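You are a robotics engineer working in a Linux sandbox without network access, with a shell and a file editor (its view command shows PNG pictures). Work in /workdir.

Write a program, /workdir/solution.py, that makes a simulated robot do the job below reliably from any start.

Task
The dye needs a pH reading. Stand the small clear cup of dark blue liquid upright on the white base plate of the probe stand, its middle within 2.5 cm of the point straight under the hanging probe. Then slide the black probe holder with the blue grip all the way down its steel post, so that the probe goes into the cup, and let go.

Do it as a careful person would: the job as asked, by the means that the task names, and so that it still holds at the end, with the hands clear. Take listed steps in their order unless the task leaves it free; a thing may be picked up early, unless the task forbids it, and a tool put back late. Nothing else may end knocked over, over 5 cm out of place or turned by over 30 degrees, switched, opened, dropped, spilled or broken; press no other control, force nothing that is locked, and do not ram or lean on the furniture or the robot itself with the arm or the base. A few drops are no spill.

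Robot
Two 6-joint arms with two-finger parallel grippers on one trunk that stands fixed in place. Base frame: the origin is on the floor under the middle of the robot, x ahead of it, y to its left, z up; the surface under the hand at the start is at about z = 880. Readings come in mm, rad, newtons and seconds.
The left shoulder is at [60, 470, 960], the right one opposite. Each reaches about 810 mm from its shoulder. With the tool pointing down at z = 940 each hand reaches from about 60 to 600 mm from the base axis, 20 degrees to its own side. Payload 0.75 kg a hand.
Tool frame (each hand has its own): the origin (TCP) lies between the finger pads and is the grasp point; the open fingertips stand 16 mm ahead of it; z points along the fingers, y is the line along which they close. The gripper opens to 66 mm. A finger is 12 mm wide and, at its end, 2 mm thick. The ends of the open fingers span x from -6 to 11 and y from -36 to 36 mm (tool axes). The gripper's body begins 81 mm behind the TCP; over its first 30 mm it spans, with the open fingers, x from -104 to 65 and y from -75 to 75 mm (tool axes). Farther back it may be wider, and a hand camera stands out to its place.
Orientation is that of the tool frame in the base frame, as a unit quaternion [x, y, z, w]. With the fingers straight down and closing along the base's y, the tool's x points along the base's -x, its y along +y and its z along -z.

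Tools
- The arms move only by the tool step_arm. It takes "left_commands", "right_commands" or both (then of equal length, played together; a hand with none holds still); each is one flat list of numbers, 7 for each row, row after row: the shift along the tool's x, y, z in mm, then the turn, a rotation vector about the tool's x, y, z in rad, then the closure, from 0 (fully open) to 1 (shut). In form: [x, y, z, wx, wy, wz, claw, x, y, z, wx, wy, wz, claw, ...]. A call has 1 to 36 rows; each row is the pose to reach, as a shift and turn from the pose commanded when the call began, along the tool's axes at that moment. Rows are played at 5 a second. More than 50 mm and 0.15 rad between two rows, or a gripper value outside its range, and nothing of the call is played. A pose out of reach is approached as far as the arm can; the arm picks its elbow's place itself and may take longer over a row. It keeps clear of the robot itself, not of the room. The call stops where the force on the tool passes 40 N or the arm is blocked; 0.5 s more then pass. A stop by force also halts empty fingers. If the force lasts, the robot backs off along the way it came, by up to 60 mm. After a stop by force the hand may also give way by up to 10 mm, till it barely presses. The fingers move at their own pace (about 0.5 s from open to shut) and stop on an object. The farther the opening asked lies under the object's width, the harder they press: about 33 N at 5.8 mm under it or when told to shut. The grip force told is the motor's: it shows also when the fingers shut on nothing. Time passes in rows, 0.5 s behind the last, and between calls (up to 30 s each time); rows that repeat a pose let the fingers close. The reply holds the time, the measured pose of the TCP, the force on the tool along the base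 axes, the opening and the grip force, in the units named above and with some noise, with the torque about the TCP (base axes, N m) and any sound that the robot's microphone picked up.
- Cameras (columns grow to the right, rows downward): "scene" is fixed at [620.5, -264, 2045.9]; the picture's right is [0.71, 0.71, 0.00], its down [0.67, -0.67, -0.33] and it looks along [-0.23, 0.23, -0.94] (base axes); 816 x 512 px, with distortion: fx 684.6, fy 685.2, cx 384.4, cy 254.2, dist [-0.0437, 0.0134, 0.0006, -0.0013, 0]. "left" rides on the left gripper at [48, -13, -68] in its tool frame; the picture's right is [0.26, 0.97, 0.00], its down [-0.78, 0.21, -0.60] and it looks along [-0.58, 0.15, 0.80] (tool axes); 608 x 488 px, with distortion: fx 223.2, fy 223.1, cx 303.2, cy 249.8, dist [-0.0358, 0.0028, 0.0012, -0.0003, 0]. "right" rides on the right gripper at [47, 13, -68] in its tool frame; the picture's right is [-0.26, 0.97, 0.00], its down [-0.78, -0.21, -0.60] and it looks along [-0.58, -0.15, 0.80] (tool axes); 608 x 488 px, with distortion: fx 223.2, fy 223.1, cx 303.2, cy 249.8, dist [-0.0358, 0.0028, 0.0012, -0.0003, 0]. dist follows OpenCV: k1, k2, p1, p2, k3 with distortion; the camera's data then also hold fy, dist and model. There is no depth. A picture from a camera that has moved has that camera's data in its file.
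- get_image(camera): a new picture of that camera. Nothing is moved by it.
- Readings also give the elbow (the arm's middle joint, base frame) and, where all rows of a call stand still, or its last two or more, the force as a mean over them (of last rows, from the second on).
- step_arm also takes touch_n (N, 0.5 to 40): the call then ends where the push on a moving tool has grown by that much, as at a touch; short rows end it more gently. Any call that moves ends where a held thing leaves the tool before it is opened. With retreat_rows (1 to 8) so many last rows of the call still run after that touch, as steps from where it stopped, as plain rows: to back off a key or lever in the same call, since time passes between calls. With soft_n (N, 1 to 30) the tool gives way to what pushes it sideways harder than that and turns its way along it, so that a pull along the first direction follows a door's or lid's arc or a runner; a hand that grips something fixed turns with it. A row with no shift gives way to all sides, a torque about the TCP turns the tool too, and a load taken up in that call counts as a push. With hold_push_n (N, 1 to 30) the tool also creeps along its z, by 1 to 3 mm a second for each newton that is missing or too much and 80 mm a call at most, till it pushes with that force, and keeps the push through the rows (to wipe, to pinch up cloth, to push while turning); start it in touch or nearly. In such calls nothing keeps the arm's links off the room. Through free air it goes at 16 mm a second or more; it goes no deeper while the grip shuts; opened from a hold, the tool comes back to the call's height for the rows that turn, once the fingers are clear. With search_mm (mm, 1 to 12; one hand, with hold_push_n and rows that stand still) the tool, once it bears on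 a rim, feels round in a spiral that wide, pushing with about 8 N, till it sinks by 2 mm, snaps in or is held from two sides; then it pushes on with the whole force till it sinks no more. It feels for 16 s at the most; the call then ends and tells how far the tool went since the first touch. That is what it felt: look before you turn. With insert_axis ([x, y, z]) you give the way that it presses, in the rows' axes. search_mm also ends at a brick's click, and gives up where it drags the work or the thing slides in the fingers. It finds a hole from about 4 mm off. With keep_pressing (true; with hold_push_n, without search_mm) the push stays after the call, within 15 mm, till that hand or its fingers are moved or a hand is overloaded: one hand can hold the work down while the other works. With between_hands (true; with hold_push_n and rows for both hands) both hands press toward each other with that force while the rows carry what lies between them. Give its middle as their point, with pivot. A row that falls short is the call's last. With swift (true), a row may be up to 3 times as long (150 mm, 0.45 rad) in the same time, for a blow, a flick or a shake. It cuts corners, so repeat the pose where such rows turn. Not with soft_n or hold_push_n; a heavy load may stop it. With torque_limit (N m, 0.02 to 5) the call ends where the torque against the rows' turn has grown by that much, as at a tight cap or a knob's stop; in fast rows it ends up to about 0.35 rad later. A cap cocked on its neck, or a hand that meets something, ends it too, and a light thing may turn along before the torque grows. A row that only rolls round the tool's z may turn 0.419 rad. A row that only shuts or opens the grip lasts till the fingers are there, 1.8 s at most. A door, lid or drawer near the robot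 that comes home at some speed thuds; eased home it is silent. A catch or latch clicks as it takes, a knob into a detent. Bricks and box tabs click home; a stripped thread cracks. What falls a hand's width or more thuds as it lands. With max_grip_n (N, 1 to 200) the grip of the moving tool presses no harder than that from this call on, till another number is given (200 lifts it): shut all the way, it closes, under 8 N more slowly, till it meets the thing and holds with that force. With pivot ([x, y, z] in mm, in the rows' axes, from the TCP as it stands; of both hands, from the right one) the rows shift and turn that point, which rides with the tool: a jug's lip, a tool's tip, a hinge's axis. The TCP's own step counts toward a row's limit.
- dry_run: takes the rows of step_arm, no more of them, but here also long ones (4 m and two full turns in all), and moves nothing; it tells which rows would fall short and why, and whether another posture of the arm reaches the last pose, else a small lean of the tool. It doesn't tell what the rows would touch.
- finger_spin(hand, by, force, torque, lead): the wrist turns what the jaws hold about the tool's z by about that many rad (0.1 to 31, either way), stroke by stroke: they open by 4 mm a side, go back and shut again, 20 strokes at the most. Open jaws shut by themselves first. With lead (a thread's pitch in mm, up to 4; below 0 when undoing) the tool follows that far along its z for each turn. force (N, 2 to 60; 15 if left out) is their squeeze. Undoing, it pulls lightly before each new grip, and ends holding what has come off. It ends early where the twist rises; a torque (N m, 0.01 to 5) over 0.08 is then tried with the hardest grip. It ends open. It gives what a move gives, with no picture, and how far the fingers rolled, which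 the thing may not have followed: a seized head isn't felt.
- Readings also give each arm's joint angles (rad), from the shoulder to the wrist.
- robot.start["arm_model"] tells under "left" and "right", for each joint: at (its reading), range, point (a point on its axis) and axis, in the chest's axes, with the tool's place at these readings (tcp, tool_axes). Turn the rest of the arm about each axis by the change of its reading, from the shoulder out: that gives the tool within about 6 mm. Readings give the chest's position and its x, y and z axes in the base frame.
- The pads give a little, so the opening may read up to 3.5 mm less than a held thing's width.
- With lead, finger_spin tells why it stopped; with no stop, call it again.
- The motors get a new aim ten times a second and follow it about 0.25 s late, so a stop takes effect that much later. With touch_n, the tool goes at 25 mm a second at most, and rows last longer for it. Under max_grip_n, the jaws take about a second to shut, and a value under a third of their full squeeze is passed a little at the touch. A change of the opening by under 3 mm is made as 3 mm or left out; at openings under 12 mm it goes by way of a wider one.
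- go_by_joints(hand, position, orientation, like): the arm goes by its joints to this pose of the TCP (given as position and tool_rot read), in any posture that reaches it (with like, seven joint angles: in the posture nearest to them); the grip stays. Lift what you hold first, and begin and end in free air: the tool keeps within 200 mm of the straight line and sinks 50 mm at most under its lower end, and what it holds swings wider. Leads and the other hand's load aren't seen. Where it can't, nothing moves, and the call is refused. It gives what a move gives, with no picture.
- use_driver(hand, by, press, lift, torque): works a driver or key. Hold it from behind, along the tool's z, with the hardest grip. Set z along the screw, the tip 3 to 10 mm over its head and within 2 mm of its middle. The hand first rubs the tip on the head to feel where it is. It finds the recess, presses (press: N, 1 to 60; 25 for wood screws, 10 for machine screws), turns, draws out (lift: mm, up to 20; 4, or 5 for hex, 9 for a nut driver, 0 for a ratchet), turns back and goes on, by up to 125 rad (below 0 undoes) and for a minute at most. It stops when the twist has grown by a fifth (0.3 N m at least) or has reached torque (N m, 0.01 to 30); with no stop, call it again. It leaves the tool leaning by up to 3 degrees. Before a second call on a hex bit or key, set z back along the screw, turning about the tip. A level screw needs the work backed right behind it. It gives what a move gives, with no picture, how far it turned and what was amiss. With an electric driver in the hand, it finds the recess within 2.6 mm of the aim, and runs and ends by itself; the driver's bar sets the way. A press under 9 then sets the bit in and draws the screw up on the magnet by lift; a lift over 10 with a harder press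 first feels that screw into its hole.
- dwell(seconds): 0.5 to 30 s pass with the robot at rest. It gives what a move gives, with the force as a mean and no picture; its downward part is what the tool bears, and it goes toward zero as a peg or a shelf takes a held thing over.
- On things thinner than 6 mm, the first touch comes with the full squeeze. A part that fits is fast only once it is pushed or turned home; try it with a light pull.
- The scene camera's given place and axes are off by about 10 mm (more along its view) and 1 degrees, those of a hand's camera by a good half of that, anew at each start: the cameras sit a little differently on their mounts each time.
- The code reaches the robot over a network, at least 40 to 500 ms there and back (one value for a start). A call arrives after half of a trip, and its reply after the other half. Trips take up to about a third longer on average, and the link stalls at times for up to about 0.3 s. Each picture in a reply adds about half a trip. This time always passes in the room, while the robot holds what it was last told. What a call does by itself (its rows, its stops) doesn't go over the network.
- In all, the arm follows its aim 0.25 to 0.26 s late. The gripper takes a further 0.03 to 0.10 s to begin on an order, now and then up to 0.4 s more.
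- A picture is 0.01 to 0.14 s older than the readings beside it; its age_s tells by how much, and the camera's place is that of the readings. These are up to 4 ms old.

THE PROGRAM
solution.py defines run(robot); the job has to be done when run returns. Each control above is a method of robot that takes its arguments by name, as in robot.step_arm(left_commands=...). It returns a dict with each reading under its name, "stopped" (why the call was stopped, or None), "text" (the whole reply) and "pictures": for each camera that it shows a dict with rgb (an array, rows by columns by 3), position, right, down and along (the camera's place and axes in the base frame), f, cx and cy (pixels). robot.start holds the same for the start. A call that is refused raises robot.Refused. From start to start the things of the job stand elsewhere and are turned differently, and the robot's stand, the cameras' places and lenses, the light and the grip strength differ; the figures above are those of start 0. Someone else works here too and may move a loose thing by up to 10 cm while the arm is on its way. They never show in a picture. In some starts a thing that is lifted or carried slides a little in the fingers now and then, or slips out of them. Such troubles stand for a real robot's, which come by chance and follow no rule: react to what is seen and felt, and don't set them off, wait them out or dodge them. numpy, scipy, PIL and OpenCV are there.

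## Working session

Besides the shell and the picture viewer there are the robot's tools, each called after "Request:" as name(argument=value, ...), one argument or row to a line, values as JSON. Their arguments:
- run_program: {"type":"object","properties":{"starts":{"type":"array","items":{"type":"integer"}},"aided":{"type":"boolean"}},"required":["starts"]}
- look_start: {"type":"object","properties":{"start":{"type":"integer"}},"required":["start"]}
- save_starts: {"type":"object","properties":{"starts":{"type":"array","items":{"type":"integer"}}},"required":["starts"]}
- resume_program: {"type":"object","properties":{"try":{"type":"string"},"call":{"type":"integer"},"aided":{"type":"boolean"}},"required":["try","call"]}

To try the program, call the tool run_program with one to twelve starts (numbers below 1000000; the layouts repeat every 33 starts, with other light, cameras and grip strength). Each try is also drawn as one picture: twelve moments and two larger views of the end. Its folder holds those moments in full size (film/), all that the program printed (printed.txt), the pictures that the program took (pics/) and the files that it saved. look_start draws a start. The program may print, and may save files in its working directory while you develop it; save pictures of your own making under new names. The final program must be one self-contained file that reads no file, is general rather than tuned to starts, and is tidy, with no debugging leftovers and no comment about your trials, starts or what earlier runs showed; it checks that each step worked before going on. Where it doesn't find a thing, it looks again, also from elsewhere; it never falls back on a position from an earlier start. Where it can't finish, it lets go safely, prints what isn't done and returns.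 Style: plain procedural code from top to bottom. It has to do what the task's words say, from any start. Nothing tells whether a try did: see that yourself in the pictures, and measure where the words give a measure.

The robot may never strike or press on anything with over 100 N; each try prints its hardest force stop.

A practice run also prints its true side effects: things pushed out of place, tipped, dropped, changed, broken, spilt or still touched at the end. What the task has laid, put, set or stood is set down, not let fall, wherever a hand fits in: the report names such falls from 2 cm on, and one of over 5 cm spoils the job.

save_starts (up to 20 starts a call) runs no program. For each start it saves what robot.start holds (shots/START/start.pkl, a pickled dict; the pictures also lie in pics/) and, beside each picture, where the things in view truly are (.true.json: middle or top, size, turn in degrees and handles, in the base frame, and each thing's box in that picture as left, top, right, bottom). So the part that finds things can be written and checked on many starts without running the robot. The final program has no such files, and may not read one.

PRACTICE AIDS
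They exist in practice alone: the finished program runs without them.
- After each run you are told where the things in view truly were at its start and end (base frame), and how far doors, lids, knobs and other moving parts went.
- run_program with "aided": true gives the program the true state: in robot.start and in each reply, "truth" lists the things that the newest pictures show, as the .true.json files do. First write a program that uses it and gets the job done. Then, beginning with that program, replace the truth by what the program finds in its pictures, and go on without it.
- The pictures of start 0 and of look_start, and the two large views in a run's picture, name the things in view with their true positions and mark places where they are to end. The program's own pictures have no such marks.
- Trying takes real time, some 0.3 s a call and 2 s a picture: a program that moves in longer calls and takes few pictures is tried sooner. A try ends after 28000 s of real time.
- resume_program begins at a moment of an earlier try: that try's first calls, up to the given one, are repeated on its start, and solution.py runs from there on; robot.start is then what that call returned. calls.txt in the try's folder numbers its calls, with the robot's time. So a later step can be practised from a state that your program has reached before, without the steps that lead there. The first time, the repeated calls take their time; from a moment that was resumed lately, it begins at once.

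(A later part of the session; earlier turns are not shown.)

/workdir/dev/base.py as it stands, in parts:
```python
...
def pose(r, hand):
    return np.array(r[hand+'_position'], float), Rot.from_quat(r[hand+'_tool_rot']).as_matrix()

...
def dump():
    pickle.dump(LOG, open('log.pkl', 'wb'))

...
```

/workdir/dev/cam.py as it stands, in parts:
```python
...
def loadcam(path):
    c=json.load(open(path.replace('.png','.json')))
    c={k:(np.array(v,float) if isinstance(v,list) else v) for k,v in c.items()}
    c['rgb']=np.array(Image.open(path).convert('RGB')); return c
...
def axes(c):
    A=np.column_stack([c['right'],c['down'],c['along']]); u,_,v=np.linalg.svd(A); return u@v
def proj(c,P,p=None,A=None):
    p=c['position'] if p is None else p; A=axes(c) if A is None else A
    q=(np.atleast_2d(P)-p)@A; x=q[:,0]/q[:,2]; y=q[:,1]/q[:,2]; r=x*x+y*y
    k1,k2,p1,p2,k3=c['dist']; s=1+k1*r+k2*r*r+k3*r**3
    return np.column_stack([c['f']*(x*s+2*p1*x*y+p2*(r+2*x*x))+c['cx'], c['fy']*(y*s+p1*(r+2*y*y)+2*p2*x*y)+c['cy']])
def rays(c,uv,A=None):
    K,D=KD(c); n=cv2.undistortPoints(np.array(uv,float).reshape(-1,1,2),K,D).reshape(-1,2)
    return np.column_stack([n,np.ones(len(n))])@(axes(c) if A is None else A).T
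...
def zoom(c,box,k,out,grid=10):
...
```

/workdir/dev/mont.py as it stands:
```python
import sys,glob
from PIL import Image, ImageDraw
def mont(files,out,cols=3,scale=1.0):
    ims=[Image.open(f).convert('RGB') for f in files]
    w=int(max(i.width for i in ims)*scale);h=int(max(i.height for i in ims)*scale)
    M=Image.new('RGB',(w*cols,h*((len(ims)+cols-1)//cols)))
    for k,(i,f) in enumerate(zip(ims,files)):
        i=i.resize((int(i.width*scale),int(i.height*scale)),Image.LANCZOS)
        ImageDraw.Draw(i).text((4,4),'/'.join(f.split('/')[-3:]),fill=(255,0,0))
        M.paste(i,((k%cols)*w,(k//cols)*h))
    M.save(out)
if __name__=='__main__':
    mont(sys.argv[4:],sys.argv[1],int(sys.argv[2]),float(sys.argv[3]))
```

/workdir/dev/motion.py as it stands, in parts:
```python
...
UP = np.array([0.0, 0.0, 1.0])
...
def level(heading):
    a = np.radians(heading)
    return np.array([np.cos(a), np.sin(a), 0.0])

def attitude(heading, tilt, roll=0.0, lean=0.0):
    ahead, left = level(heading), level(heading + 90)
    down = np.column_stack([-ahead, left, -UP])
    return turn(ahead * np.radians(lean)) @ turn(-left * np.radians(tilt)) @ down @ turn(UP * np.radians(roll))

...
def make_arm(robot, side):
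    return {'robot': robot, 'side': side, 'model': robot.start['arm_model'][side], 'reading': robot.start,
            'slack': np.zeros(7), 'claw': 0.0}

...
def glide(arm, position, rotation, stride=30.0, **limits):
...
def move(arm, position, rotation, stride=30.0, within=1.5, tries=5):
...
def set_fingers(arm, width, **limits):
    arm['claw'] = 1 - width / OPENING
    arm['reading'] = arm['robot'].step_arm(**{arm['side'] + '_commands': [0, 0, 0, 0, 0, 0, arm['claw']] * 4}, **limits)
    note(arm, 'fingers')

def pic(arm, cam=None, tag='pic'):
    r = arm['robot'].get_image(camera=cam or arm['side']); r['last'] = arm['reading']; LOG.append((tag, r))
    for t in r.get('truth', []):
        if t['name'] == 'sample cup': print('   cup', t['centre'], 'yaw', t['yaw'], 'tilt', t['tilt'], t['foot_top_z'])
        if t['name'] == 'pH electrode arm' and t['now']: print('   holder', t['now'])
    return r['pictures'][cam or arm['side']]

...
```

View /workdir/pics/m.png

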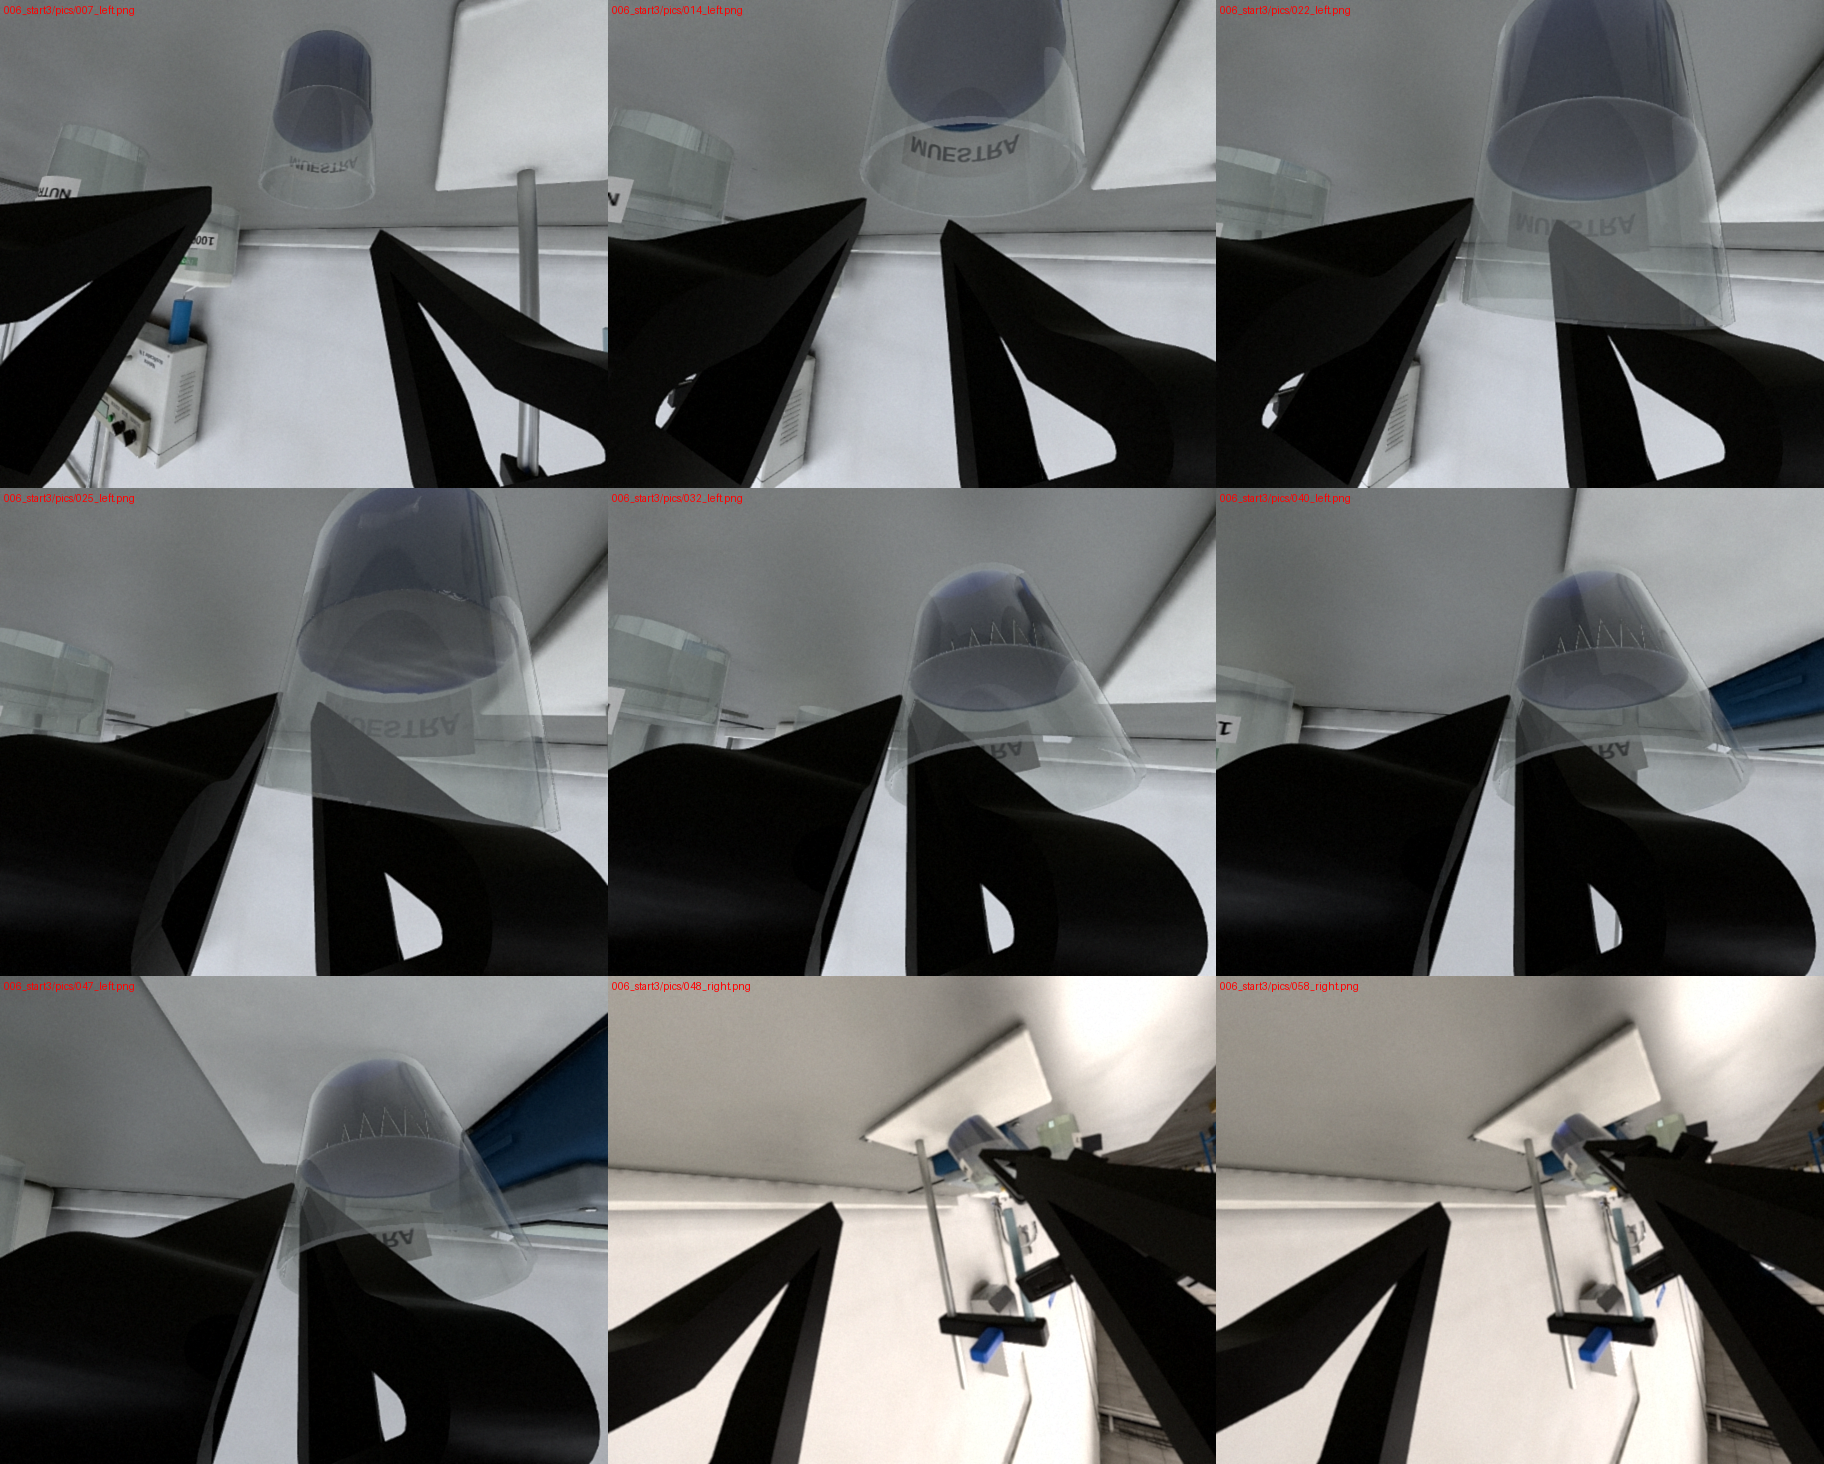

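```bash
cd /workdir; python3 -c "
import sys; sys.path.insert(0,'dev')
from cam import *
rows=[]
for h in ('left','right'):
  for ss in ((0,3,5),(7,12,21)):
    rows.append(np.hstack([zoom(loadcam(f'shots/{s}/pics/000_{h}.png'),(160,140,460,290),2,None,20) for s in ss]))
im=np.vstack(rows); Image.fromarray(((im/255.)**0.6*255).astype(np.uint8)).save('pics/z.png')
"
```

```text
(no output)
```

View /workdir/pics/z.png

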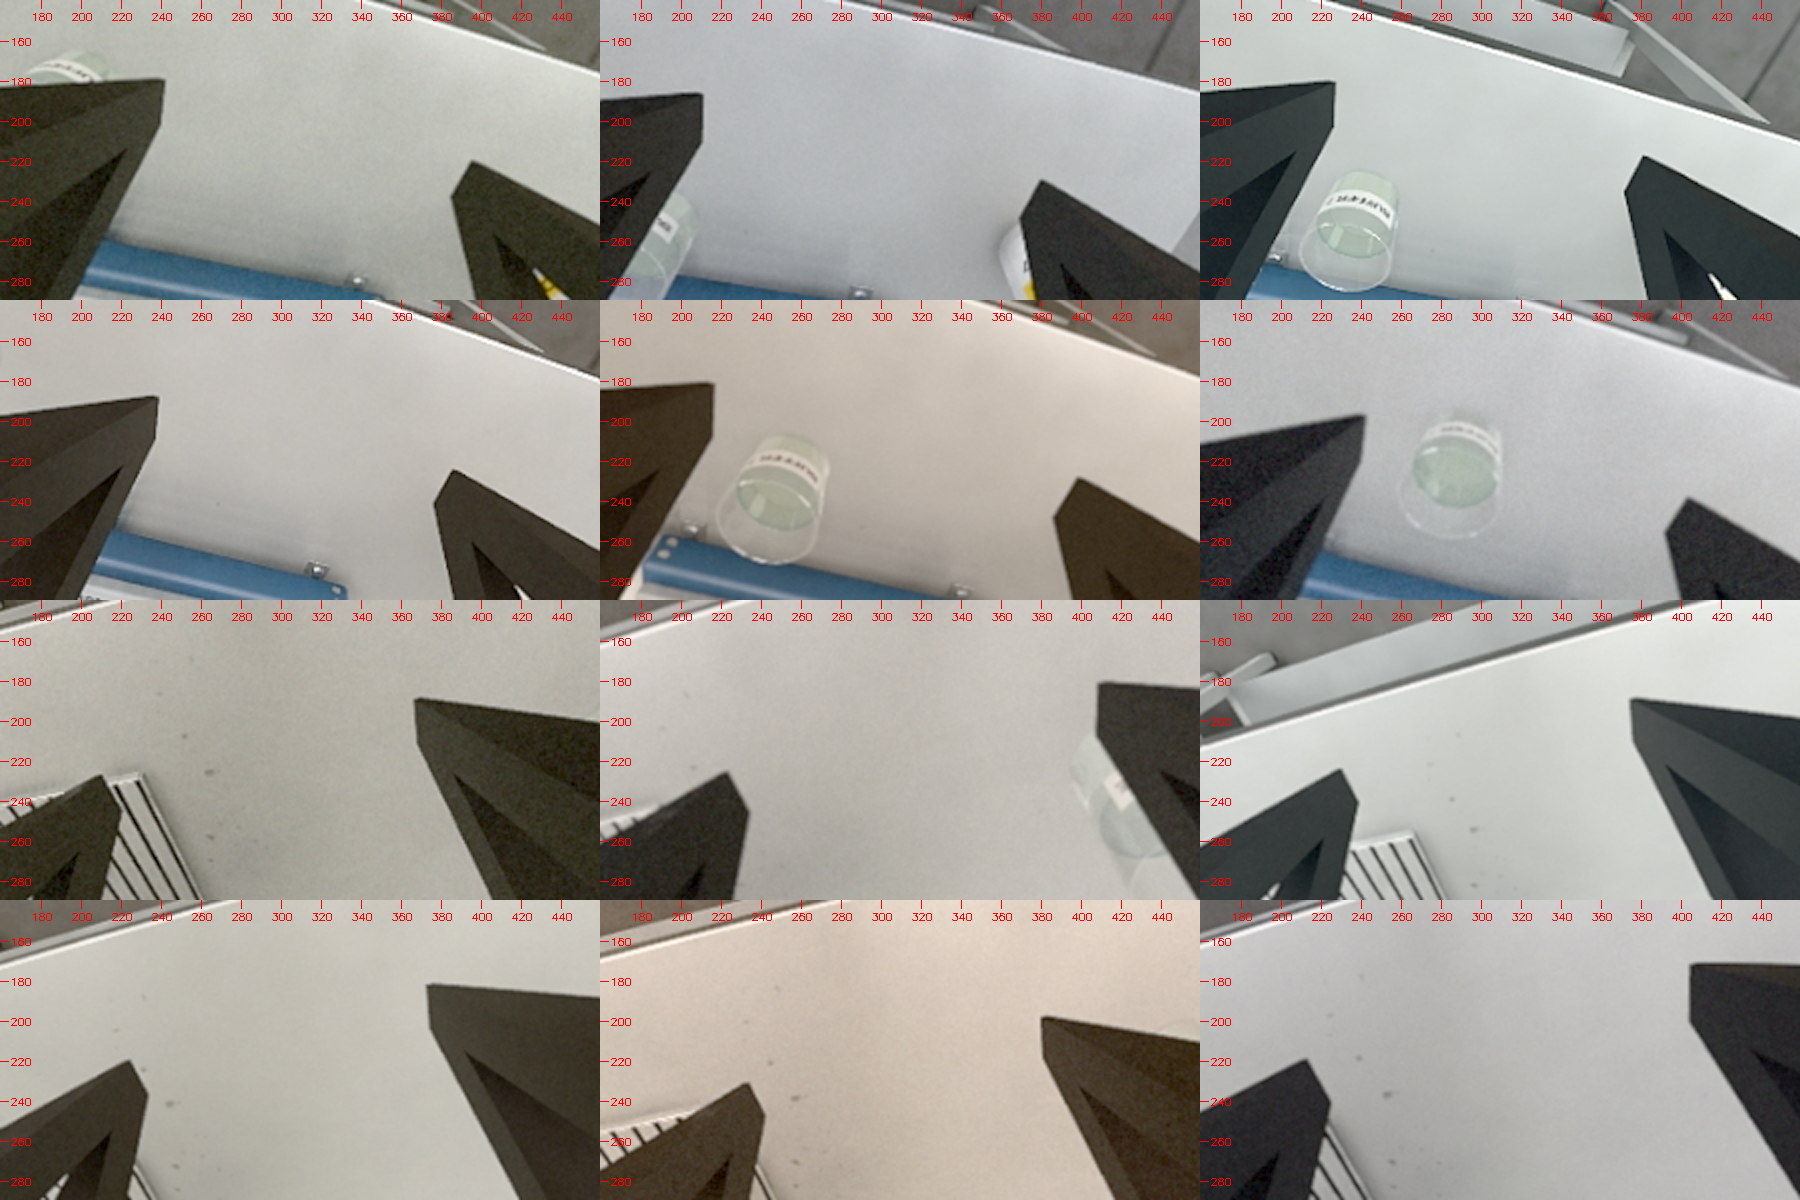

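```bash
cd /workdir; cat > dev/tips.py <<'E'
import sys; sys.path.insert(0,'dev')
from cam import *
from base import pose
from scipy.optimize import least_squares
np.set_printoptions(suppress=True,linewidth=200,precision=2)
def corners(c,side):
    g=cv2.GaussianBlur(c['rgb'].max(2).astype(np.float32),(0,0),0.8)
    bg=np.median(g[190:240,260:350]); m=(g<0.4*bg+8).astype(np.uint8)
    m[:150]=0; m[300:]=0
    m=cv2.morphologyEx(m,cv2.MORPH_OPEN,np.ones((5,5),np.uint8))
    out=[]
    n,lab=cv2.connectedComponents(m)
    for k,sg in enumerate((1,-1)):
        seed=(265,150) if sg>0 else (265,455)
        mm=lab==lab[seed]
        ys,xs=np.nonzero(mm)
        near=(side=='left')==(sg>0)
        d=(sg*1,-1.2) if near else (sg*0.45,-1)
        i=np.argmax(xs*d[0]+ys*d[1]); B=np.array([xs[i],ys[i]],float)
        # refine with lines
        cs=max(cv2.findContours(mm.astype(np.uint8),cv2.RETR_EXTERNAL,cv2.CHAIN_APPROX_NONE)[0],key=len)[:,0].astype(float)
        j=np.argmin(((cs-B)**2).sum(1)); cs=np.roll(cs,-j,0)
        if cs[10,0]*sg<cs[-10,0]*sg: cs=np.roll(cs[::-1],1,0)
        def line(P):
            v=cv2.fitLine(P.astype(np.float32),cv2.DIST_HUBER,0,.01,.01).ravel(); nrm=np.array([-v[1],v[0]])
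            # subpixel
            Q=[]
            for p in P:
                t=np.linspace(-3,3,25); pr=cv2.remap(g,(p[0]+t*nrm[0]).astype(np.float32)[None],(p[1]+t*nrm[1]).astype(np.float32)[None],cv2.INTER_LINEAR)[0]
                w=np.abs(np.diff(pr))**2; Q.append(p+nrm*(w*(t[1:]+t[:-1])/2).sum()/w.sum())
            v=cv2.fitLine(np.array(Q,np.float32),cv2.DIST_HUBER,0,.01,.01).ravel(); nrm=np.array([-v[1],v[0]])
            return np.r_[nrm,-nrm@v[2:]]
        l0,l1,l2=line(cs[-40:-5]),line(cs[3:13]),line(cs[28:60])
        X=lambda a,b:np.cross(a,b)[:2]/np.cross(a,b)[2]
        foot=lambda l,p:p-l[:2]*(l[:2]@p+l[2])
        out+= [foot(l0,cs[-45]),X(l0,l1),X(l1,l2),foot(l2,cs[60])]
    return np.array(out)
if __name__=='__main__':
  for side in ('left','right'):
    Ps=[]
    for s in range(33):
        d=pickle.load(open(f'shots/{s}/start.pkl','rb')); c=d['pictures'][side]; p,R=pose(d,side)
        try: uv=corners(c,side)
        except Exception as e: print(s,e); continue
        o=R.T@(c['position']-p); D=rays(c,uv)@R
        y=np.array([-33]*4+[33]*4); P=o+D*((y-o[1])/D[:,1])[:,None]
        Ps.append((uv,o,R.T@axes(c)))
    uv=np.array([p[0] for p in Ps]); o=np.mean([p[1] for p in Ps],0); A=np.mean([p[2] for p in Ps],0)
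    print(side,o,A); med=np.median(uv,0); print(med.ravel()); print(uv.std(0).ravel())
    D=rays(c,med,A); print(o+D*((y-o[1])/D[:,1])[:,None])
    pickle.dump((uv,o,A,c),open(f'dev/tips_{side}.pkl','wb'))
E
python3 dev/tips.py
```

```text
left [ 47.14 -12.85 -67.56] [[ 0.26 -0.78 -0.58]
 [ 0.97  0.21  0.15]
 [ 0.   -0.6   0.8 ]]
[180.83 192.56 227.63 186.7  225.77 209.49 207.7  247.59  45.    -0.5   -0.5   -0.5   -0.5   62.33  -0.5   60.  ]
[ 23.37  17.76  23.22  19.21  23.    15.97  18.59  10.6  194.94 122.63 195.39 110.85 189.89 111.29 194.97 112.14]
[[  23.35  -33.    -23.47]
 [   9.25  -33.     15.66]
 [  -0.55  -33.     15.21]
 [  -4.42  -33.     -6.17]
 [  45.24   33.   -120.83]
 [  46.97   33.   -113.02]
 [  54.68   33.   -109.68]
 [  54.38   33.   -109.81]]
right [ 47.64  12.51 -68.39] [[-0.26 -0.78 -0.58]
 [ 0.97 -0.21 -0.15]
 [-0.   -0.6   0.8 ]]
[562.    -0.5  607.29  -0.46 607.49  35.72 607.44  60.   421.13 190.39 374.21 185.5  376.13 207.74 397.59 247.62]
[194.18 121.09 194.7  109.46 189.36 183.58 194.17 110.51  10.6   11.71  10.7    9.15  10.02   8.05  10.64   9.38]
[[  45.76  -33.   -121.  ]
 [  47.46  -33.   -113.32]
 [  51.78  -33.   -111.42]
 [  54.79  -33.   -110.12]
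 [  23.07   33.    -21.45]
 [   6.66   33.     23.8 ]
 [  -3.99   33.     23.58]
 [  -5.61   33.     -4.93]]
```

```bash
cd /workdir; python3 - <<'E'
s=open('dev/tips.py').read()
s=s.replace("mm=lab==lab[seed]","win=lab[200:290,120:240] if sg>0 else lab[200:290,370:490]; mm=lab==np.bincount(win[win>0]).argmax()")
open('dev/tips.py','w').write(s)
E
python3 dev/tips.py; cat > dev/tips2.py <<'E'
import sys; sys.path.insert(0,'dev')
from cam import *
from scipy.optimize import least_squares
np.set_printoptions(suppress=True,linewidth=200,precision=2)
data=[]
for side in ('left','right'):
    uv,o,A,c=pickle.load(open(f'dev/tips_{side}.pkl','rb'))
    u,_,v=np.linalg.svd(A);A=u@v
    med=np.median(uv,0)
    for q in uv:
        if np.abs(q-med).max()<50: data.append((side,q,o,A,c))
print(len(data))
def pts(g):
    h=g.reshape(4,3); return np.vstack([h*[1,-1,1],h])
def res(v):
    P=pts(v[:12]); out=[]
    for i,(side,q,o,A,c) in enumerate(data):
        e=v[12+6*i:18+6*i]; U=proj(c,P,o+e[:3],Rot.from_rotvec(np.radians(e[3:])).as_matrix()@A)
        out+=list((U-q)[[1,2,5,6]].ravel()/0.5)
        for a,b in ((0,1),(3,2),(4,5),(7,6)):
            t=U[a]-U[b];t/=np.linalg.norm(t); d=q[a]-U[b]; out.append((t[0]*d[1]-t[1]*d[0])/0.5)
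        out+=list(e[:3]/5)+list(e[3:]/0.6)
    h=v[:12].reshape(4,3); out+=[(h[0,2]+10)*10,(h[3,2]+10)*10,(h[2,1]-33)*10]
    return np.array(out)
r=least_squares(res,np.r_[[20,35,-10,9,34,16,-2,33,16,-5,35,-10],np.zeros(6*len(data))],loss='soft_l1')
print(r.x[:12].reshape(4,3)); E=r.x[12:].reshape(-1,6); print(E.mean(0),E.std(0),np.abs(E).max(0)); print(np.median(np.abs(r.fun)))
print(E[:6])
E
python3 dev/tips2.py
```

```text
left [ 47.14 -12.85 -67.56] [[ 0.26 -0.78 -0.58]
 [ 0.97  0.21  0.15]
 [ 0.   -0.6   0.8 ]]
[180.83 192.56 227.63 186.7  225.77 209.49 207.7  247.59 428.46 249.81 383.51 225.09 372.68 244.59 381.52 288.21]
[23.37 17.76 23.22 19.21 23.   15.97 18.59 10.6  10.47  7.96 10.51  6.31  9.58  6.01 10.67  6.02]
[[ 23.35 -33.   -23.47]
 [  9.25 -33.    15.66]
 [ -0.55 -33.    15.21]
 [ -4.42 -33.    -6.17]
 [ 18.99  33.   -15.11]
 [  9.16  33.    15.51]
 [ -1.59  33.    15.63]
 [ -6.59  33.    -6.99]]
right [ 47.64  12.51 -68.39] [[-0.26 -0.78 -0.58]
 [ 0.97 -0.21 -0.15]
 [-0.   -0.6   0.8 ]]
[180.6  247.48 225.08 222.33 235.19 240.84 226.6  284.26 421.13 190.39 374.21 185.5  376.13 207.74 397.59 247.62]
[10.12  9.01  9.85  7.37  8.89  6.79  9.83  7.34 10.6  11.71 10.7   9.15 10.02  8.05 10.64  9.38]
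[[ 19.38 -33.   -14.82]
 [  9.56 -33.    16.94]
 [ -0.73 -33.    17.1 ]
 [ -5.9  -33.    -6.01]
 [ 23.07  33.   -21.45]
 [  6.66  33.    23.8 ]
 [ -3.99  33.    23.58]
 [ -5.61  33.    -4.93]]
65
[[ 14.46  44.81 -10.  ]
 [  9.13  33.18  16.48]
 [ -0.98  32.96  16.08]
 [ -9.88  35.28 -10.  ]]
[ 0.1  -0.    0.36 -0.03 -0.01 -0.05] [4.54 3.3  5.81 0.21 0.28 0.35] [11.41  7.46 14.39  0.75  0.83  0.78]
0.2639235285579389
[[-3.81 -4.72 -1.83  0.31  0.16 -0.5 ]
 [-0.75 -7.39 -3.37 -0.19  0.05  0.11]
 [-1.7   0.46  3.46  0.24 -0.16 -0.36]
 [-1.89  3.98  6.6   0.26  0.22 -0.71]
 [ 0.09 -1.97  6.68 -0.06  0.61 -0.02]
 [-1.3   0.46 -2.68 -0.47 -0.18  0.43]]
```

```bash
cd /workdir; cat > dev/e4.py <<'E'
def run(robot):
    T = {t['name']: t for t in robot.start['truth']}
    cup = np.array(T['sample cup']['centre']); goal = np.array(T['pH meter stand']['top'])
    L = make_arm(robot, 'left')
    h = np.degrees(np.arctan2(cup[1] - 470, cup[0] - 60))
    R = attitude(h, 50)
    grasp = np.array([cup[0], cup[1], 900]) - R @ [4, 0, 8]
    move(L, np.array([330, 250, 1150.]), attitude(h, 30), within=10)
    move(L, grasp - 80 * level(h) + 80 * UP, R, within=3)
    move(L, grasp - 45 * level(h) + 5 * UP, R, 15, within=1); pic(L)
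    for d in (30, 20, 14, 8, 4, 0):
        move(L, grasp - d * level(h), R, 4, tries=1); pic(L)
    set_fingers(L, 0, max_grip_n=15); pic(L)
    move(L, grasp + 30 * UP, R, 8, within=4); pic(L)
    move(L, grasp + 30 * UP - 60 * level(h), R, 8, within=4); pic(L)
    for dz in (10, 3, -2):
        move(L, grasp + dz * UP - 60 * level(h), R, 4, tries=1); pic(L)
    set_fingers(L, 66); pic(L)
    move(L, grasp - 110 * level(h), R, 5, tries=1); pic(L)
    dump(robot)
E
cat dev/motion.py dev/e4.py > solution.py
```

```text
(no output)
```

Request:
run_program(
  starts=[0],
  aided=true,
)

```text
start 0: the program ran to its end; ended at 34 s after 39 calls; force stops 0; side effects: none; picture: runs/007_start0/film.png
truly, at the start (base frame, mm): sample cup middle [587.0, 71.0, 923.0], turned 140.0 degrees; pH meter stand top [566.0, 220.0, 892.0], turned -90.0 degrees; pH electrode arm middle [614.0, 215.0, 1174.0], slid to 0.0 (shut 0.0, open 122.0); buffer cup middle [416.0, 332.0, 923.0], turned -90.0 degrees; buffer bottle cap middle [466.0, 760.0, 1043.0], turned -90.0 degrees; flower food jug middle [496.0, -220.0, 950.0], turned -90.0 degrees; buffer bottle middle [466.0, 760.0, 964.0], turned -90.0 degrees; pH meter calibrate button middle [642.0, 529.0, 959.0], slid to -0.0 (shut 0.0, open 4.0); pH meter power switch middle [642.0, 601.0, 963.0], turned to 0.0 degrees (shut 0.0, open 90.0)
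truly, at the end (base frame, mm): sample cup middle [540.0, 106.0, 923.0], turned 142.0 degrees; pH meter stand top [566.0, 220.0, 892.0], turned -90.0 degrees; pH electrode arm middle [614.0, 215.0, 1174.0], slid to 0.0 (shut 0.0, open 122.0); buffer cup middle [416.0, 332.0, 923.0], turned -90.0 degrees; flower food jug middle [496.0, -220.0, 950.0], turned -90.0 degrees; pH meter calibrate button middle [642.0, 529.0, 959.0], slid to -0.0 (shut 0.0, open 4.0)
truly, parts that move: pH electrode arm slides from 0 (shut) to 122 (open) mm: 0 at the start, 0 to 0 on the way, 0 at the end; pH meter calibrate button slides from 0 (shut) to 4 (open) mm: -0 at the start, -0 to -0 on the way, -0 at the end; pH meter power switch turns from 0 (shut) to 90 (open) degrees: 0 at the start, 0 to 0 on the way, 0 at the end
1] F [-18.2, 11.3, 1.4] T [-0.2, -0.34, 0.0] w 66.0 g 0.1 stop None
      [([1.7, -1.4, 1.9], 0.2)]
   cup [588.0, 69.0, 923.0] yaw 138.0 tilt 0 [880.0, 965.0]
move t 17.1 left [580.1  77.9 909.2] [-36.6  50.3   0.2] F [-16.9, 13.5, 1.6] T [-0.33, -0.32, -0.03] w 66.0 g 0.0 stop None
      [([2.3, -0.1, 1.0], 0.5)]
   cup [589.0, 70.0, 923.0] yaw 139.0 tilt 0 [880.0, 965.0]
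move t 18.0 left [582.5  74.4 908.9] [-36.9  49.8   0.4] F [-17.7, 13.1, 1.2] T [-0.23, -0.36, 0.04] w 66.0 g 0.1 stop None
      [([1.5, -1.2, 0.7], 0.3)]
   cup [589.0, 69.0, 923.0] yaw 138.0 tilt 0 [880.0, 965.0]
move t 18.9 left [585.   72.4 909.1] [-37.7  50.1  -0.6] F [-16.6, 11.8, 2.9] T [0.28, 0.32, -0.04] w 66.0 g 0.1 stop None
      [([0.8, -0.7, 0.9], 0.5)]
   cup [589.0, 69.0, 923.0] yaw 138.0 tilt 0 [880.0, 965.0]
fingers t 20.6 left [587.7  73.  909. ] [-37.   50.2  -0.4] F [-15.5, 12.5, 2.8] T [-0.02, 0.19, 0.04] w 65.4 g 13.3 stop None
   cup [591.0, 70.0, 923.0] yaw 139.0 tilt 0 [880.0, 965.0]
move t 22.8 left [584.   74.9 936.6] [-36.6  49.7   0.3] F [21.7, -15.6, -4.8] T [0.28, 0.41, 0.01] w 65.4 g 13.0 stop None
      [([-0.1, 0.9, -7.2], 1.0), ([-0.2, 1.8, -1.6], 0.5)]
   cup [587.0, 72.0, 950.0] yaw 139.0 tilt 1 [907.0, 994.0]
move t 25.1 left [534.7 109.6 939.7] [-36.9  50.2   0.4] F [18.6, -12.9, -4.8] T [0.23, 0.42, 0.02] w 65.4 g 12.8 stop None
      [([-1.6, 0.2, 1.5], 0.4)]
   cup [538.0, 106.0, 953.0] yaw 139.0 tilt 1 [910.0, 997.0]
move t 27.0 left [535.  108.7 923.7] [-37.1  50.8   0.1] F [2.2, -2.6, 5.1] T [0.32, 0.33, 0.02] w 65.4 g 13.3 stop None
      [([-1.3, -0.7, 5.5], 0.8)]
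   cup [539.0, 105.0, 937.0] yaw 139.0 tilt 1 [894.0, 981.0]
move t 28.4 left [535.4 108.4 910.5] [-37.7  50.2  -0.3] F [-4.4, 2.4, 3.3] T [0.13, 0.1, -0.02] w 65.4 g 14.0 stop None
      [([-0.9, -1.0, -0.7], 0.5)]
   cup [539.0, 105.0, 924.0] yaw 138.0 tilt 0 [881.0, 967.0]
move t 29.5 left [538.  109.7 909.1] [-37.   50.6  -0.4] F [-2.7, 2.6, 5.8] T [0.24, 0.43, 0.01] w 65.4 g 13.6 stop None
      [([1.7, 0.3, 2.9], 0.8)]
   cup [542.0, 106.0, 923.0] yaw 139.0 tilt 0 [880.0, 966.0]
fingers t 31.4 left [538.3 109.9 909.2] [-36.8  50.7  -0. ] F [0.3, 1.0, 0.0] T [-0.1, -0.09, 0.04] w 66.0 g 0.0 stop None
   cup [542.0, 106.0, 923.0] yaw 139.0 tilt 0 [880.0, 965.0]
move t 34.3 left [497.  140.1 910. ] [-37.   50.7  -0.3] F [12.9, -10.1, -6.7] T [-0.16, -0.32, 0.02] w 66.0 g 0.1 stop None
      [([0.5, 0.6, 1.8], 0.9)]
   cup [540.0, 106.0, 923.0] yaw 142.0 tilt 0 [880.0, 965.0]
```

```bash
cd /workdir; head -22 runs/007_start0/printed.txt; python3 dev/mont.py pics/m.png 3 1 $(ls runs/007_start0/pics/*left.png | sed -n '2p;4p;8p;9p;10p;16p')
```

```text
move t 2.6 left [ 331.5  249.6 1143. ] [-35.3  28.9   2.2] F [1.2, 0.5, 8.4] T [0.18, 0.37, 0.05] w 66.0 g 0.0 stop None
      [([1.5, -0.4, -7.0], 1.6)]
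move t 6.9 left [521.1 121.9 990.7] [-37.2  50.4  -0.6] F [-0.8, 0.1, -10.7] T [-0.2, -0.34, 0.01] w 66.0 g 0.1 stop None
      [([0.2, -0.4, -9.7], 1.1), ([0.1, 0.6, -13.3], 1.0), ([0.7, 0.5, 2.5], 0.7)]
move t 12.3 left [549.2 100.  914.6] [-37.4  49.9  -0.5] F [-1.7, -0.5, -10.1] T [-0.22, -0.36, -0.01] w 66.0 g 0.1 stop None
      [([3.1, 1.0, 5.5], 0.8), ([-2.1, 0.4, -3.1], 0.4), ([0.8, 0.7, -0.5], 0.5), ([-1.0, 0.4, -2.8], 0.4), ([0.9, -0.3, 1.4], 0.4)]
   cup [587.0, 71.0, 923.0] yaw 140.0 tilt 0 [880.0, 965.0]
move t 13.7 left [562.6  91.7 909.4] [-36.7  49.8   0.2] F [-15.9, 11.8, 0.8] T [-0.29, -0.28, 0.0] w 66.0 g 0.1 stop None
      [([2.4, 0.4, 1.2], 0.4)]
   cup [587.0, 71.0, 923.0] yaw 140.0 tilt 0 [880.0, 965.0]
move t 15.0 left [568.9  84.6 908.3] [-37.3  49.8  -0.1] F [-15.1, 10.7, 2.1] T [0.24, 0.2, -0.03] w 66.0 g 0.1 stop None
      [([0.7, -0.6, 0.1], 0.3)]
   cup [587.0, 71.0, 923.0] yaw 140.0 tilt 0 [880.0, 965.0]
move t 16.1 left [574.7  80.2 910.1] [-37.3  50.1  -0.1] F [-18.2, 11.3, 1.4] T [-0.2, -0.34, 0.0] w 66.0 g 0.1 stop None
      [([1.7, -1.4, 1.9], 0.2)]
   cup [588.0, 69.0, 923.0] yaw 138.0 tilt 0 [880.0, 965.0]
move t 17.1 left [580.1  77.9 909.2] [-36.6  50.3   0.2] F [-16.9, 13.5, 1.6] T [-0.33, -0.32, -0.03] w 66.0 g 0.0 stop None
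      [([2.3, -0.1, 1.0], 0.5)]
   cup [589.0, 70.0, 923.0] yaw 139.0 tilt 0 [880.0, 965.0]
move t 18.0 left [582.5  74.4 908.9] [-36.9  49.8   0.4] F [-17.7, 13.1, 1.2] T [-0.23, -0.36, 0.04] w 66.0 g 0.1 stop None
      [([1.5, -1.2, 0.7], 0.3)]
   cup [589.0, 69.0, 923.0] yaw 138.0 tilt 0 [880.0, 965.0]
```

View /workdir/pics/m.png

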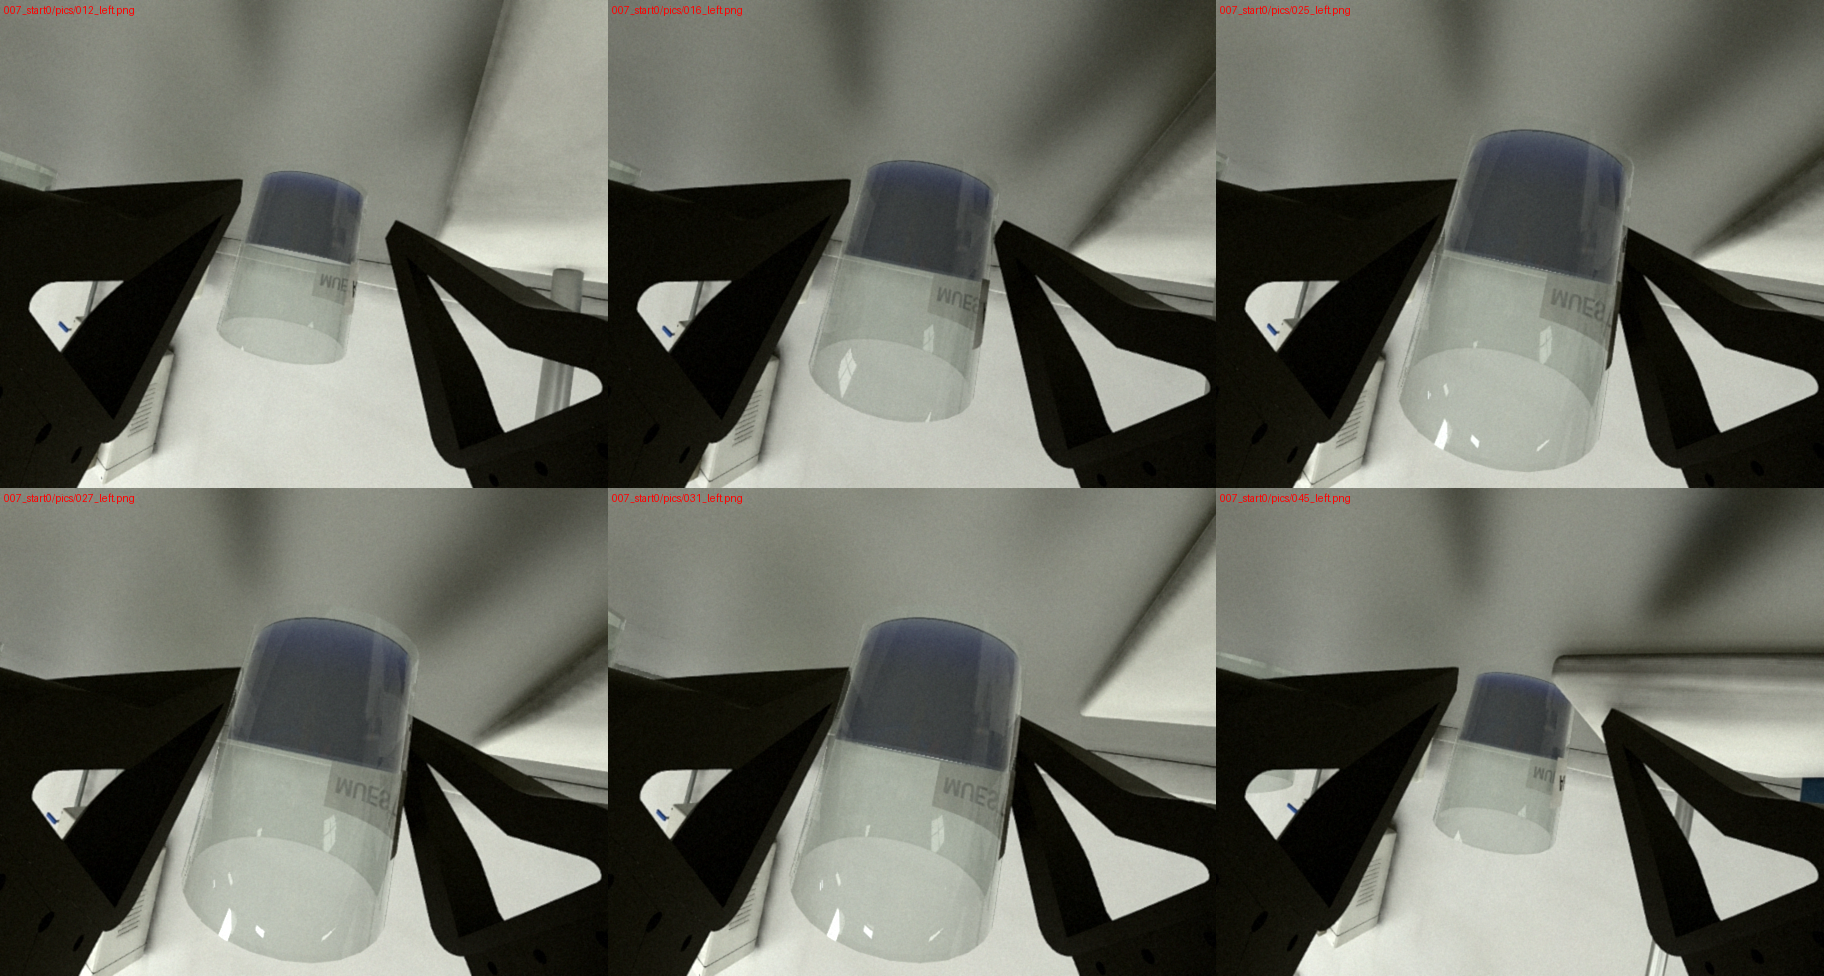

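```bash
cd /workdir; cat > dev/e5.py <<'E'
import builtins
def true_cup(L):
    r = L['robot'].get_image(camera='left')
    t = [t for t in r['truth'] if t['name'] == 'sample cup'][0]
    return np.array(t['centre']), t['yaw'], t['tilt']
def run(robot):
    global print
    out = builtins.print; print = lambda *a, **k: None
    T = {t['name']: t for t in robot.start['truth']}
    cup = np.array(T['sample cup']['centre'])
    L = make_arm(robot, 'left')
    move(L, np.array([330, 250, 1150.]), attitude(-40, 30), within=10)
    cases = [(-37, 0, 20), (-45, 2, 18), (-52, -2, 18), (-38, 3, 16), (-31, -3, 16), (-42, 4, 22), (-48, -4, 22), (-35, 0, 26), (-55, 1, 30), (-40, 6, 18), (-44, -6, 18), (-27, 0, 14)]
    for i, (h, side, height) in enumerate(cases):
        R = attitude(h, 57)
        grasp = np.array([cup[0], cup[1], 880 + height]) - R @ [4, 0, 6] + side * level(h + 90)
        if i == 0: move(L, grasp - 80 * level(h) + 80 * UP, R, within=3)
        move(L, grasp - 45 * level(h), R, 15, within=1.5)
        glide(L, grasp - 28 * level(h), R, 5)
        glide(L, grasp, R, 3)
        p, r = pose(L)
        c1, y1, t1 = true_cup(L)
        rel = c1 - (p + r @ [4, 0, 6])
        set_fingers(L, 0, max_grip_n=15)
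        w, g = L['reading']['left_width'], L['reading']['left_grip_force']
        move(L, grasp + 25 * UP, R, 8, within=5)
        c2, y2, t2 = true_cup(L)
        put = np.array([490, -10, grasp[2]])
        move(L, put + 25 * UP, R, 12, within=5)
        glide(L, put + 6 * UP, R, 4); glide(L, put - 1 * UP, R, 2)
        c3, y3, t3 = true_cup(L)
        set_fingers(L, 66); wo = L['reading']['left_width']
        glide(L, pose(L)[0] - 45 * level(h), R, 4)
        c4, y4, t4 = true_cup(L)
        out((h, side, height), 'pushed', (c1 - cup)[:2], 'yaw', y1, 'depth/side', (rel @ level(h)).round(1), (rel @ level(h + 90)).round(1), 'z', p[2] - grasp[2].round(1), 'w', w, g, 'lifted', c2[2], t2, 'set', c3[2], t3, 'open', wo, 'drag', (c4 - c3), t4)
        cup = c4
E
cat dev/motion.py dev/e5.py > solution.py
```

```text
(no output)
```

Request:
run_program(
  starts=[0],
  aided=true,
)

```text
start 0: the program ran to its end; ended at 274 s after 227 calls; force stops 0; side effects: none; picture: runs/008_start0/film.png
truly, at the start (base frame, mm): sample cup middle [587.0, 71.0, 923.0], turned 140.0 degrees; pH meter stand top [566.0, 220.0, 892.0], turned -90.0 degrees; pH electrode arm middle [614.0, 215.0, 1174.0], slid to 0.0 (shut 0.0, open 122.0); buffer cup middle [416.0, 332.0, 923.0], turned -90.0 degrees; buffer bottle cap middle [466.0, 760.0, 1043.0], turned -90.0 degrees; flower food jug middle [496.0, -220.0, 950.0], turned -90.0 degrees; buffer bottle middle [466.0, 760.0, 964.0], turned -90.0 degrees; pH meter calibrate button middle [642.0, 529.0, 959.0], slid to -0.0 (shut 0.0, open 4.0); pH meter power switch middle [642.0, 601.0, 963.0], turned to 0.0 degrees (shut 0.0, open 90.0)
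truly, at the end (base frame, mm): sample cup middle [504.0, -19.0, 923.0], turned 110.0 degrees; pH meter stand top [566.0, 220.0, 892.0], turned -90.0 degrees; pH electrode arm middle [614.0, 215.0, 1174.0], slid to 0.0 (shut 0.0, open 122.0); flower food jug middle [496.0, -220.0, 950.0], turned -90.0 degrees; buffer cup middle [416.0, 332.0, 923.0], turned -90.0 degrees; measuring jug middle [746.0, -300.0, 955.0], turned -90.0 degrees
truly, parts that move: pH electrode arm slides from 0 (shut) to 122 (open) mm: 0 at the start, 0 to 0 on the way, 0 at the end; pH meter calibrate button slides from 0 (shut) to 4 (open) mm: -0 at the start, -0 to -0 on the way, -0 at the end; pH meter power switch turns from 0 (shut) to 90 (open) degrees: 0 at the start, 0 to 0 on the way, 0 at the end
(-37, 0, 20) pushed [11. -9.] yaw 135.0 depth/side 12.2 -1.0 z 2.199999999999932 w 65.3 15.4 lifted 945.0 0 set 923.0 1 open 66.0 drag [-2.  0.  0.] 0
(-45, 2, 18) pushed [ 4. -1.] yaw 137.0 depth/side 3.6 -0.1 z -1.8000000000000682 w 64.6 12.6 lifted 945.0 1 set 923.0 1 open 66.0 drag [0. 2. 0.] 0
(-52, -2, 18) pushed [  2. -11.] yaw 127.0 depth/side 8.0 0.5 z 2.3999999999999773 w 64.9 12.9 lifted 943.0 1 set 923.0 0 open 66.0 drag [1. 0. 0.] 0
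(-38, 3, 16) pushed [12. -6.] yaw 131.0 depth/side 13.0 -3.3 z -1.6000000000000227 w 65.3 15.8 lifted 949.0 1 set 924.0 1 open 66.0 drag [ 1.  0. -1.] 0
(-31, -3, 16) pushed [  4. -12.] yaw 119.0 depth/side 9.4 -2.2 z -0.10000000000002274 w 64.7 13.6 lifted 945.0 1 set 923.0 1 open 66.0 drag [0. 0. 0.] 0
(-42, 4, 22) pushed [13. -9.] yaw 123.0 depth/side 15.5 -2.2 z -0.20000000000004547 w 65.3 15.3 lifted 949.0 1 set 924.0 1 open 66.0 drag [-1.  0. -1.] 0
(-48, -4, 22) pushed [  5. -10.] yaw 119.0 depth/side 13.8 -0.5 z -3.800000000000068 w 65.3 16.1 lifted 952.0 1 set 923.0 1 open 66.0 drag [ 1. -1.  0.] 0
(-35, 0, 26) pushed [ 17. -13.] yaw 113.0 depth/side 18.7 -3.5 z 4.199999999999932 w 64.7 15.7 lifted 948.0 0 set 923.0 0 open 66.0 drag [0. 0. 0.] 0
(-55, 1, 30) pushed [0. 0.] yaw 113.0 depth/side 45.2 7.4 z 0.1999999999999318 w 0.0 16.8 lifted 923.0 0 set 923.0 0 open 65.9 drag [0. 0. 0.] 0
(-40, 6, 18) pushed [15. -6.] yaw 126.0 depth/side 15.1 -2.0 z -1.3000000000000682 w 65.3 15.5 lifted 950.0 1 set 924.0 1 open 66.0 drag [ 0.  0. -1.] 0
(-44, -6, 18) pushed [  3. -10.] yaw 114.0 depth/side 9.6 -1.5 z -1.1000000000000227 w 65.3 12.6 lifted 948.0 1 set 923.0 0 open 66.0 drag [-1.  0.  0.] 0
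(-27, 0, 14) pushed [11. -8.] yaw 110.0 depth/side 12.3 -2.9 z 1.6000000000000227 w 65.3 15.6 lifted 947.0 1 set 923.0 0 open 66.0 drag [0. 0. 0.] 0
```

```bash
cd /workdir; cat > dev/e6.py <<'E'
import builtins
def true_cup(L):
    r = L['robot'].get_image(camera='left')
    t = [t for t in r['truth'] if t['name'] == 'sample cup'][0]
    return np.array(t['centre']), t['yaw'], t['tilt']
def run(robot):
    global print
    out = builtins.print; print = lambda *a, **k: None
    T = {t['name']: t for t in robot.start['truth']}
    cup = np.array(T['sample cup']['centre'])
    L = make_arm(robot, 'left')
    move(L, np.array([330, 250, 1150.]), attitude(-40, 30), within=10)
    cases = [(-37, 35, 20, 0, 0), (-45, 35, 15, 0, 0), (-50, 35, 25, 3, 0), (-42, 35, 20, 5, 0), (-47, 35, 20, -5, 0), (-40, 35, 20, 0, 4), (-52, 35, 20, 0, -4),
             (-45, 28, 24, 0, 0), (-41, 42, 18, 2, 0), (-48, 50, 14, 2, 0), (-44, 57, 12, 3, 0)]
    for i, (h, tilt, depth, ahead, side) in enumerate(cases):
        R = attitude(h, tilt, 0, 2)
        grasp = np.array([cup[0], cup[1], 965 - depth]) - R @ [9, 0, 16] + (side - 33.5) * level(h + 90) + (5 + ahead) * level(h)
        if i == 0: move(L, grasp - 40 * level(h) + 80 * UP, R, within=3); set_fingers(L, 28)
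        move(L, grasp + 40 * UP, R, 15, within=3)
        s1 = glide(L, grasp + 25 * UP, R, 5)
        s2 = glide(L, grasp, R, 4)
        p, r = pose(L)
        c1, y1, t1 = true_cup(L)
        set_fingers(L, 0, max_grip_n=200)
        w, g = L['reading']['left_width'], L['reading']['left_grip_force']
        cg, yg, tg = true_cup(L)
        s3 = move(L, grasp + 25 * UP, R, 8, within=5)
        c2, y2, t2 = true_cup(L)
        w2 = L['reading']['left_width']; p2, r2 = pose(L)
        rel = c2 - (p2 + r2 @ [9, 0, 16])
        put = np.array([470, 0, grasp[2]])
        move(L, put + 25 * UP, R, 12, within=5)
        glide(L, put + 6 * UP, R, 4); glide(L, put + 0 * UP, R, 2)
        c3, y3, t3 = true_cup(L)
        set_fingers(L, 28)
        s4 = move(L, pose(L)[0] + 40 * UP, R, 6, within=6)
        c4, y4, t4 = true_cup(L)
        out((h, tilt, depth, ahead, side), s1, s2, s3, s4, 'err', (p - grasp).round(1), 'pushed', (c1 - cup)[:2], t1, 'closed', cg - c1, tg, 'w', w, w2, g, 'lifted', c2[2], t2, 'rel', (rel @ level(h)).round(1), (rel @ level(h + 90)).round(1), rel[2].round(1), 'set', c3[2], t3, 'drag', (c4 - c3), t4)
        cup = c4
        if t4 > 5: break
E
cat dev/motion.py dev/e6.py > solution.py
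```

```text
(no output)
```

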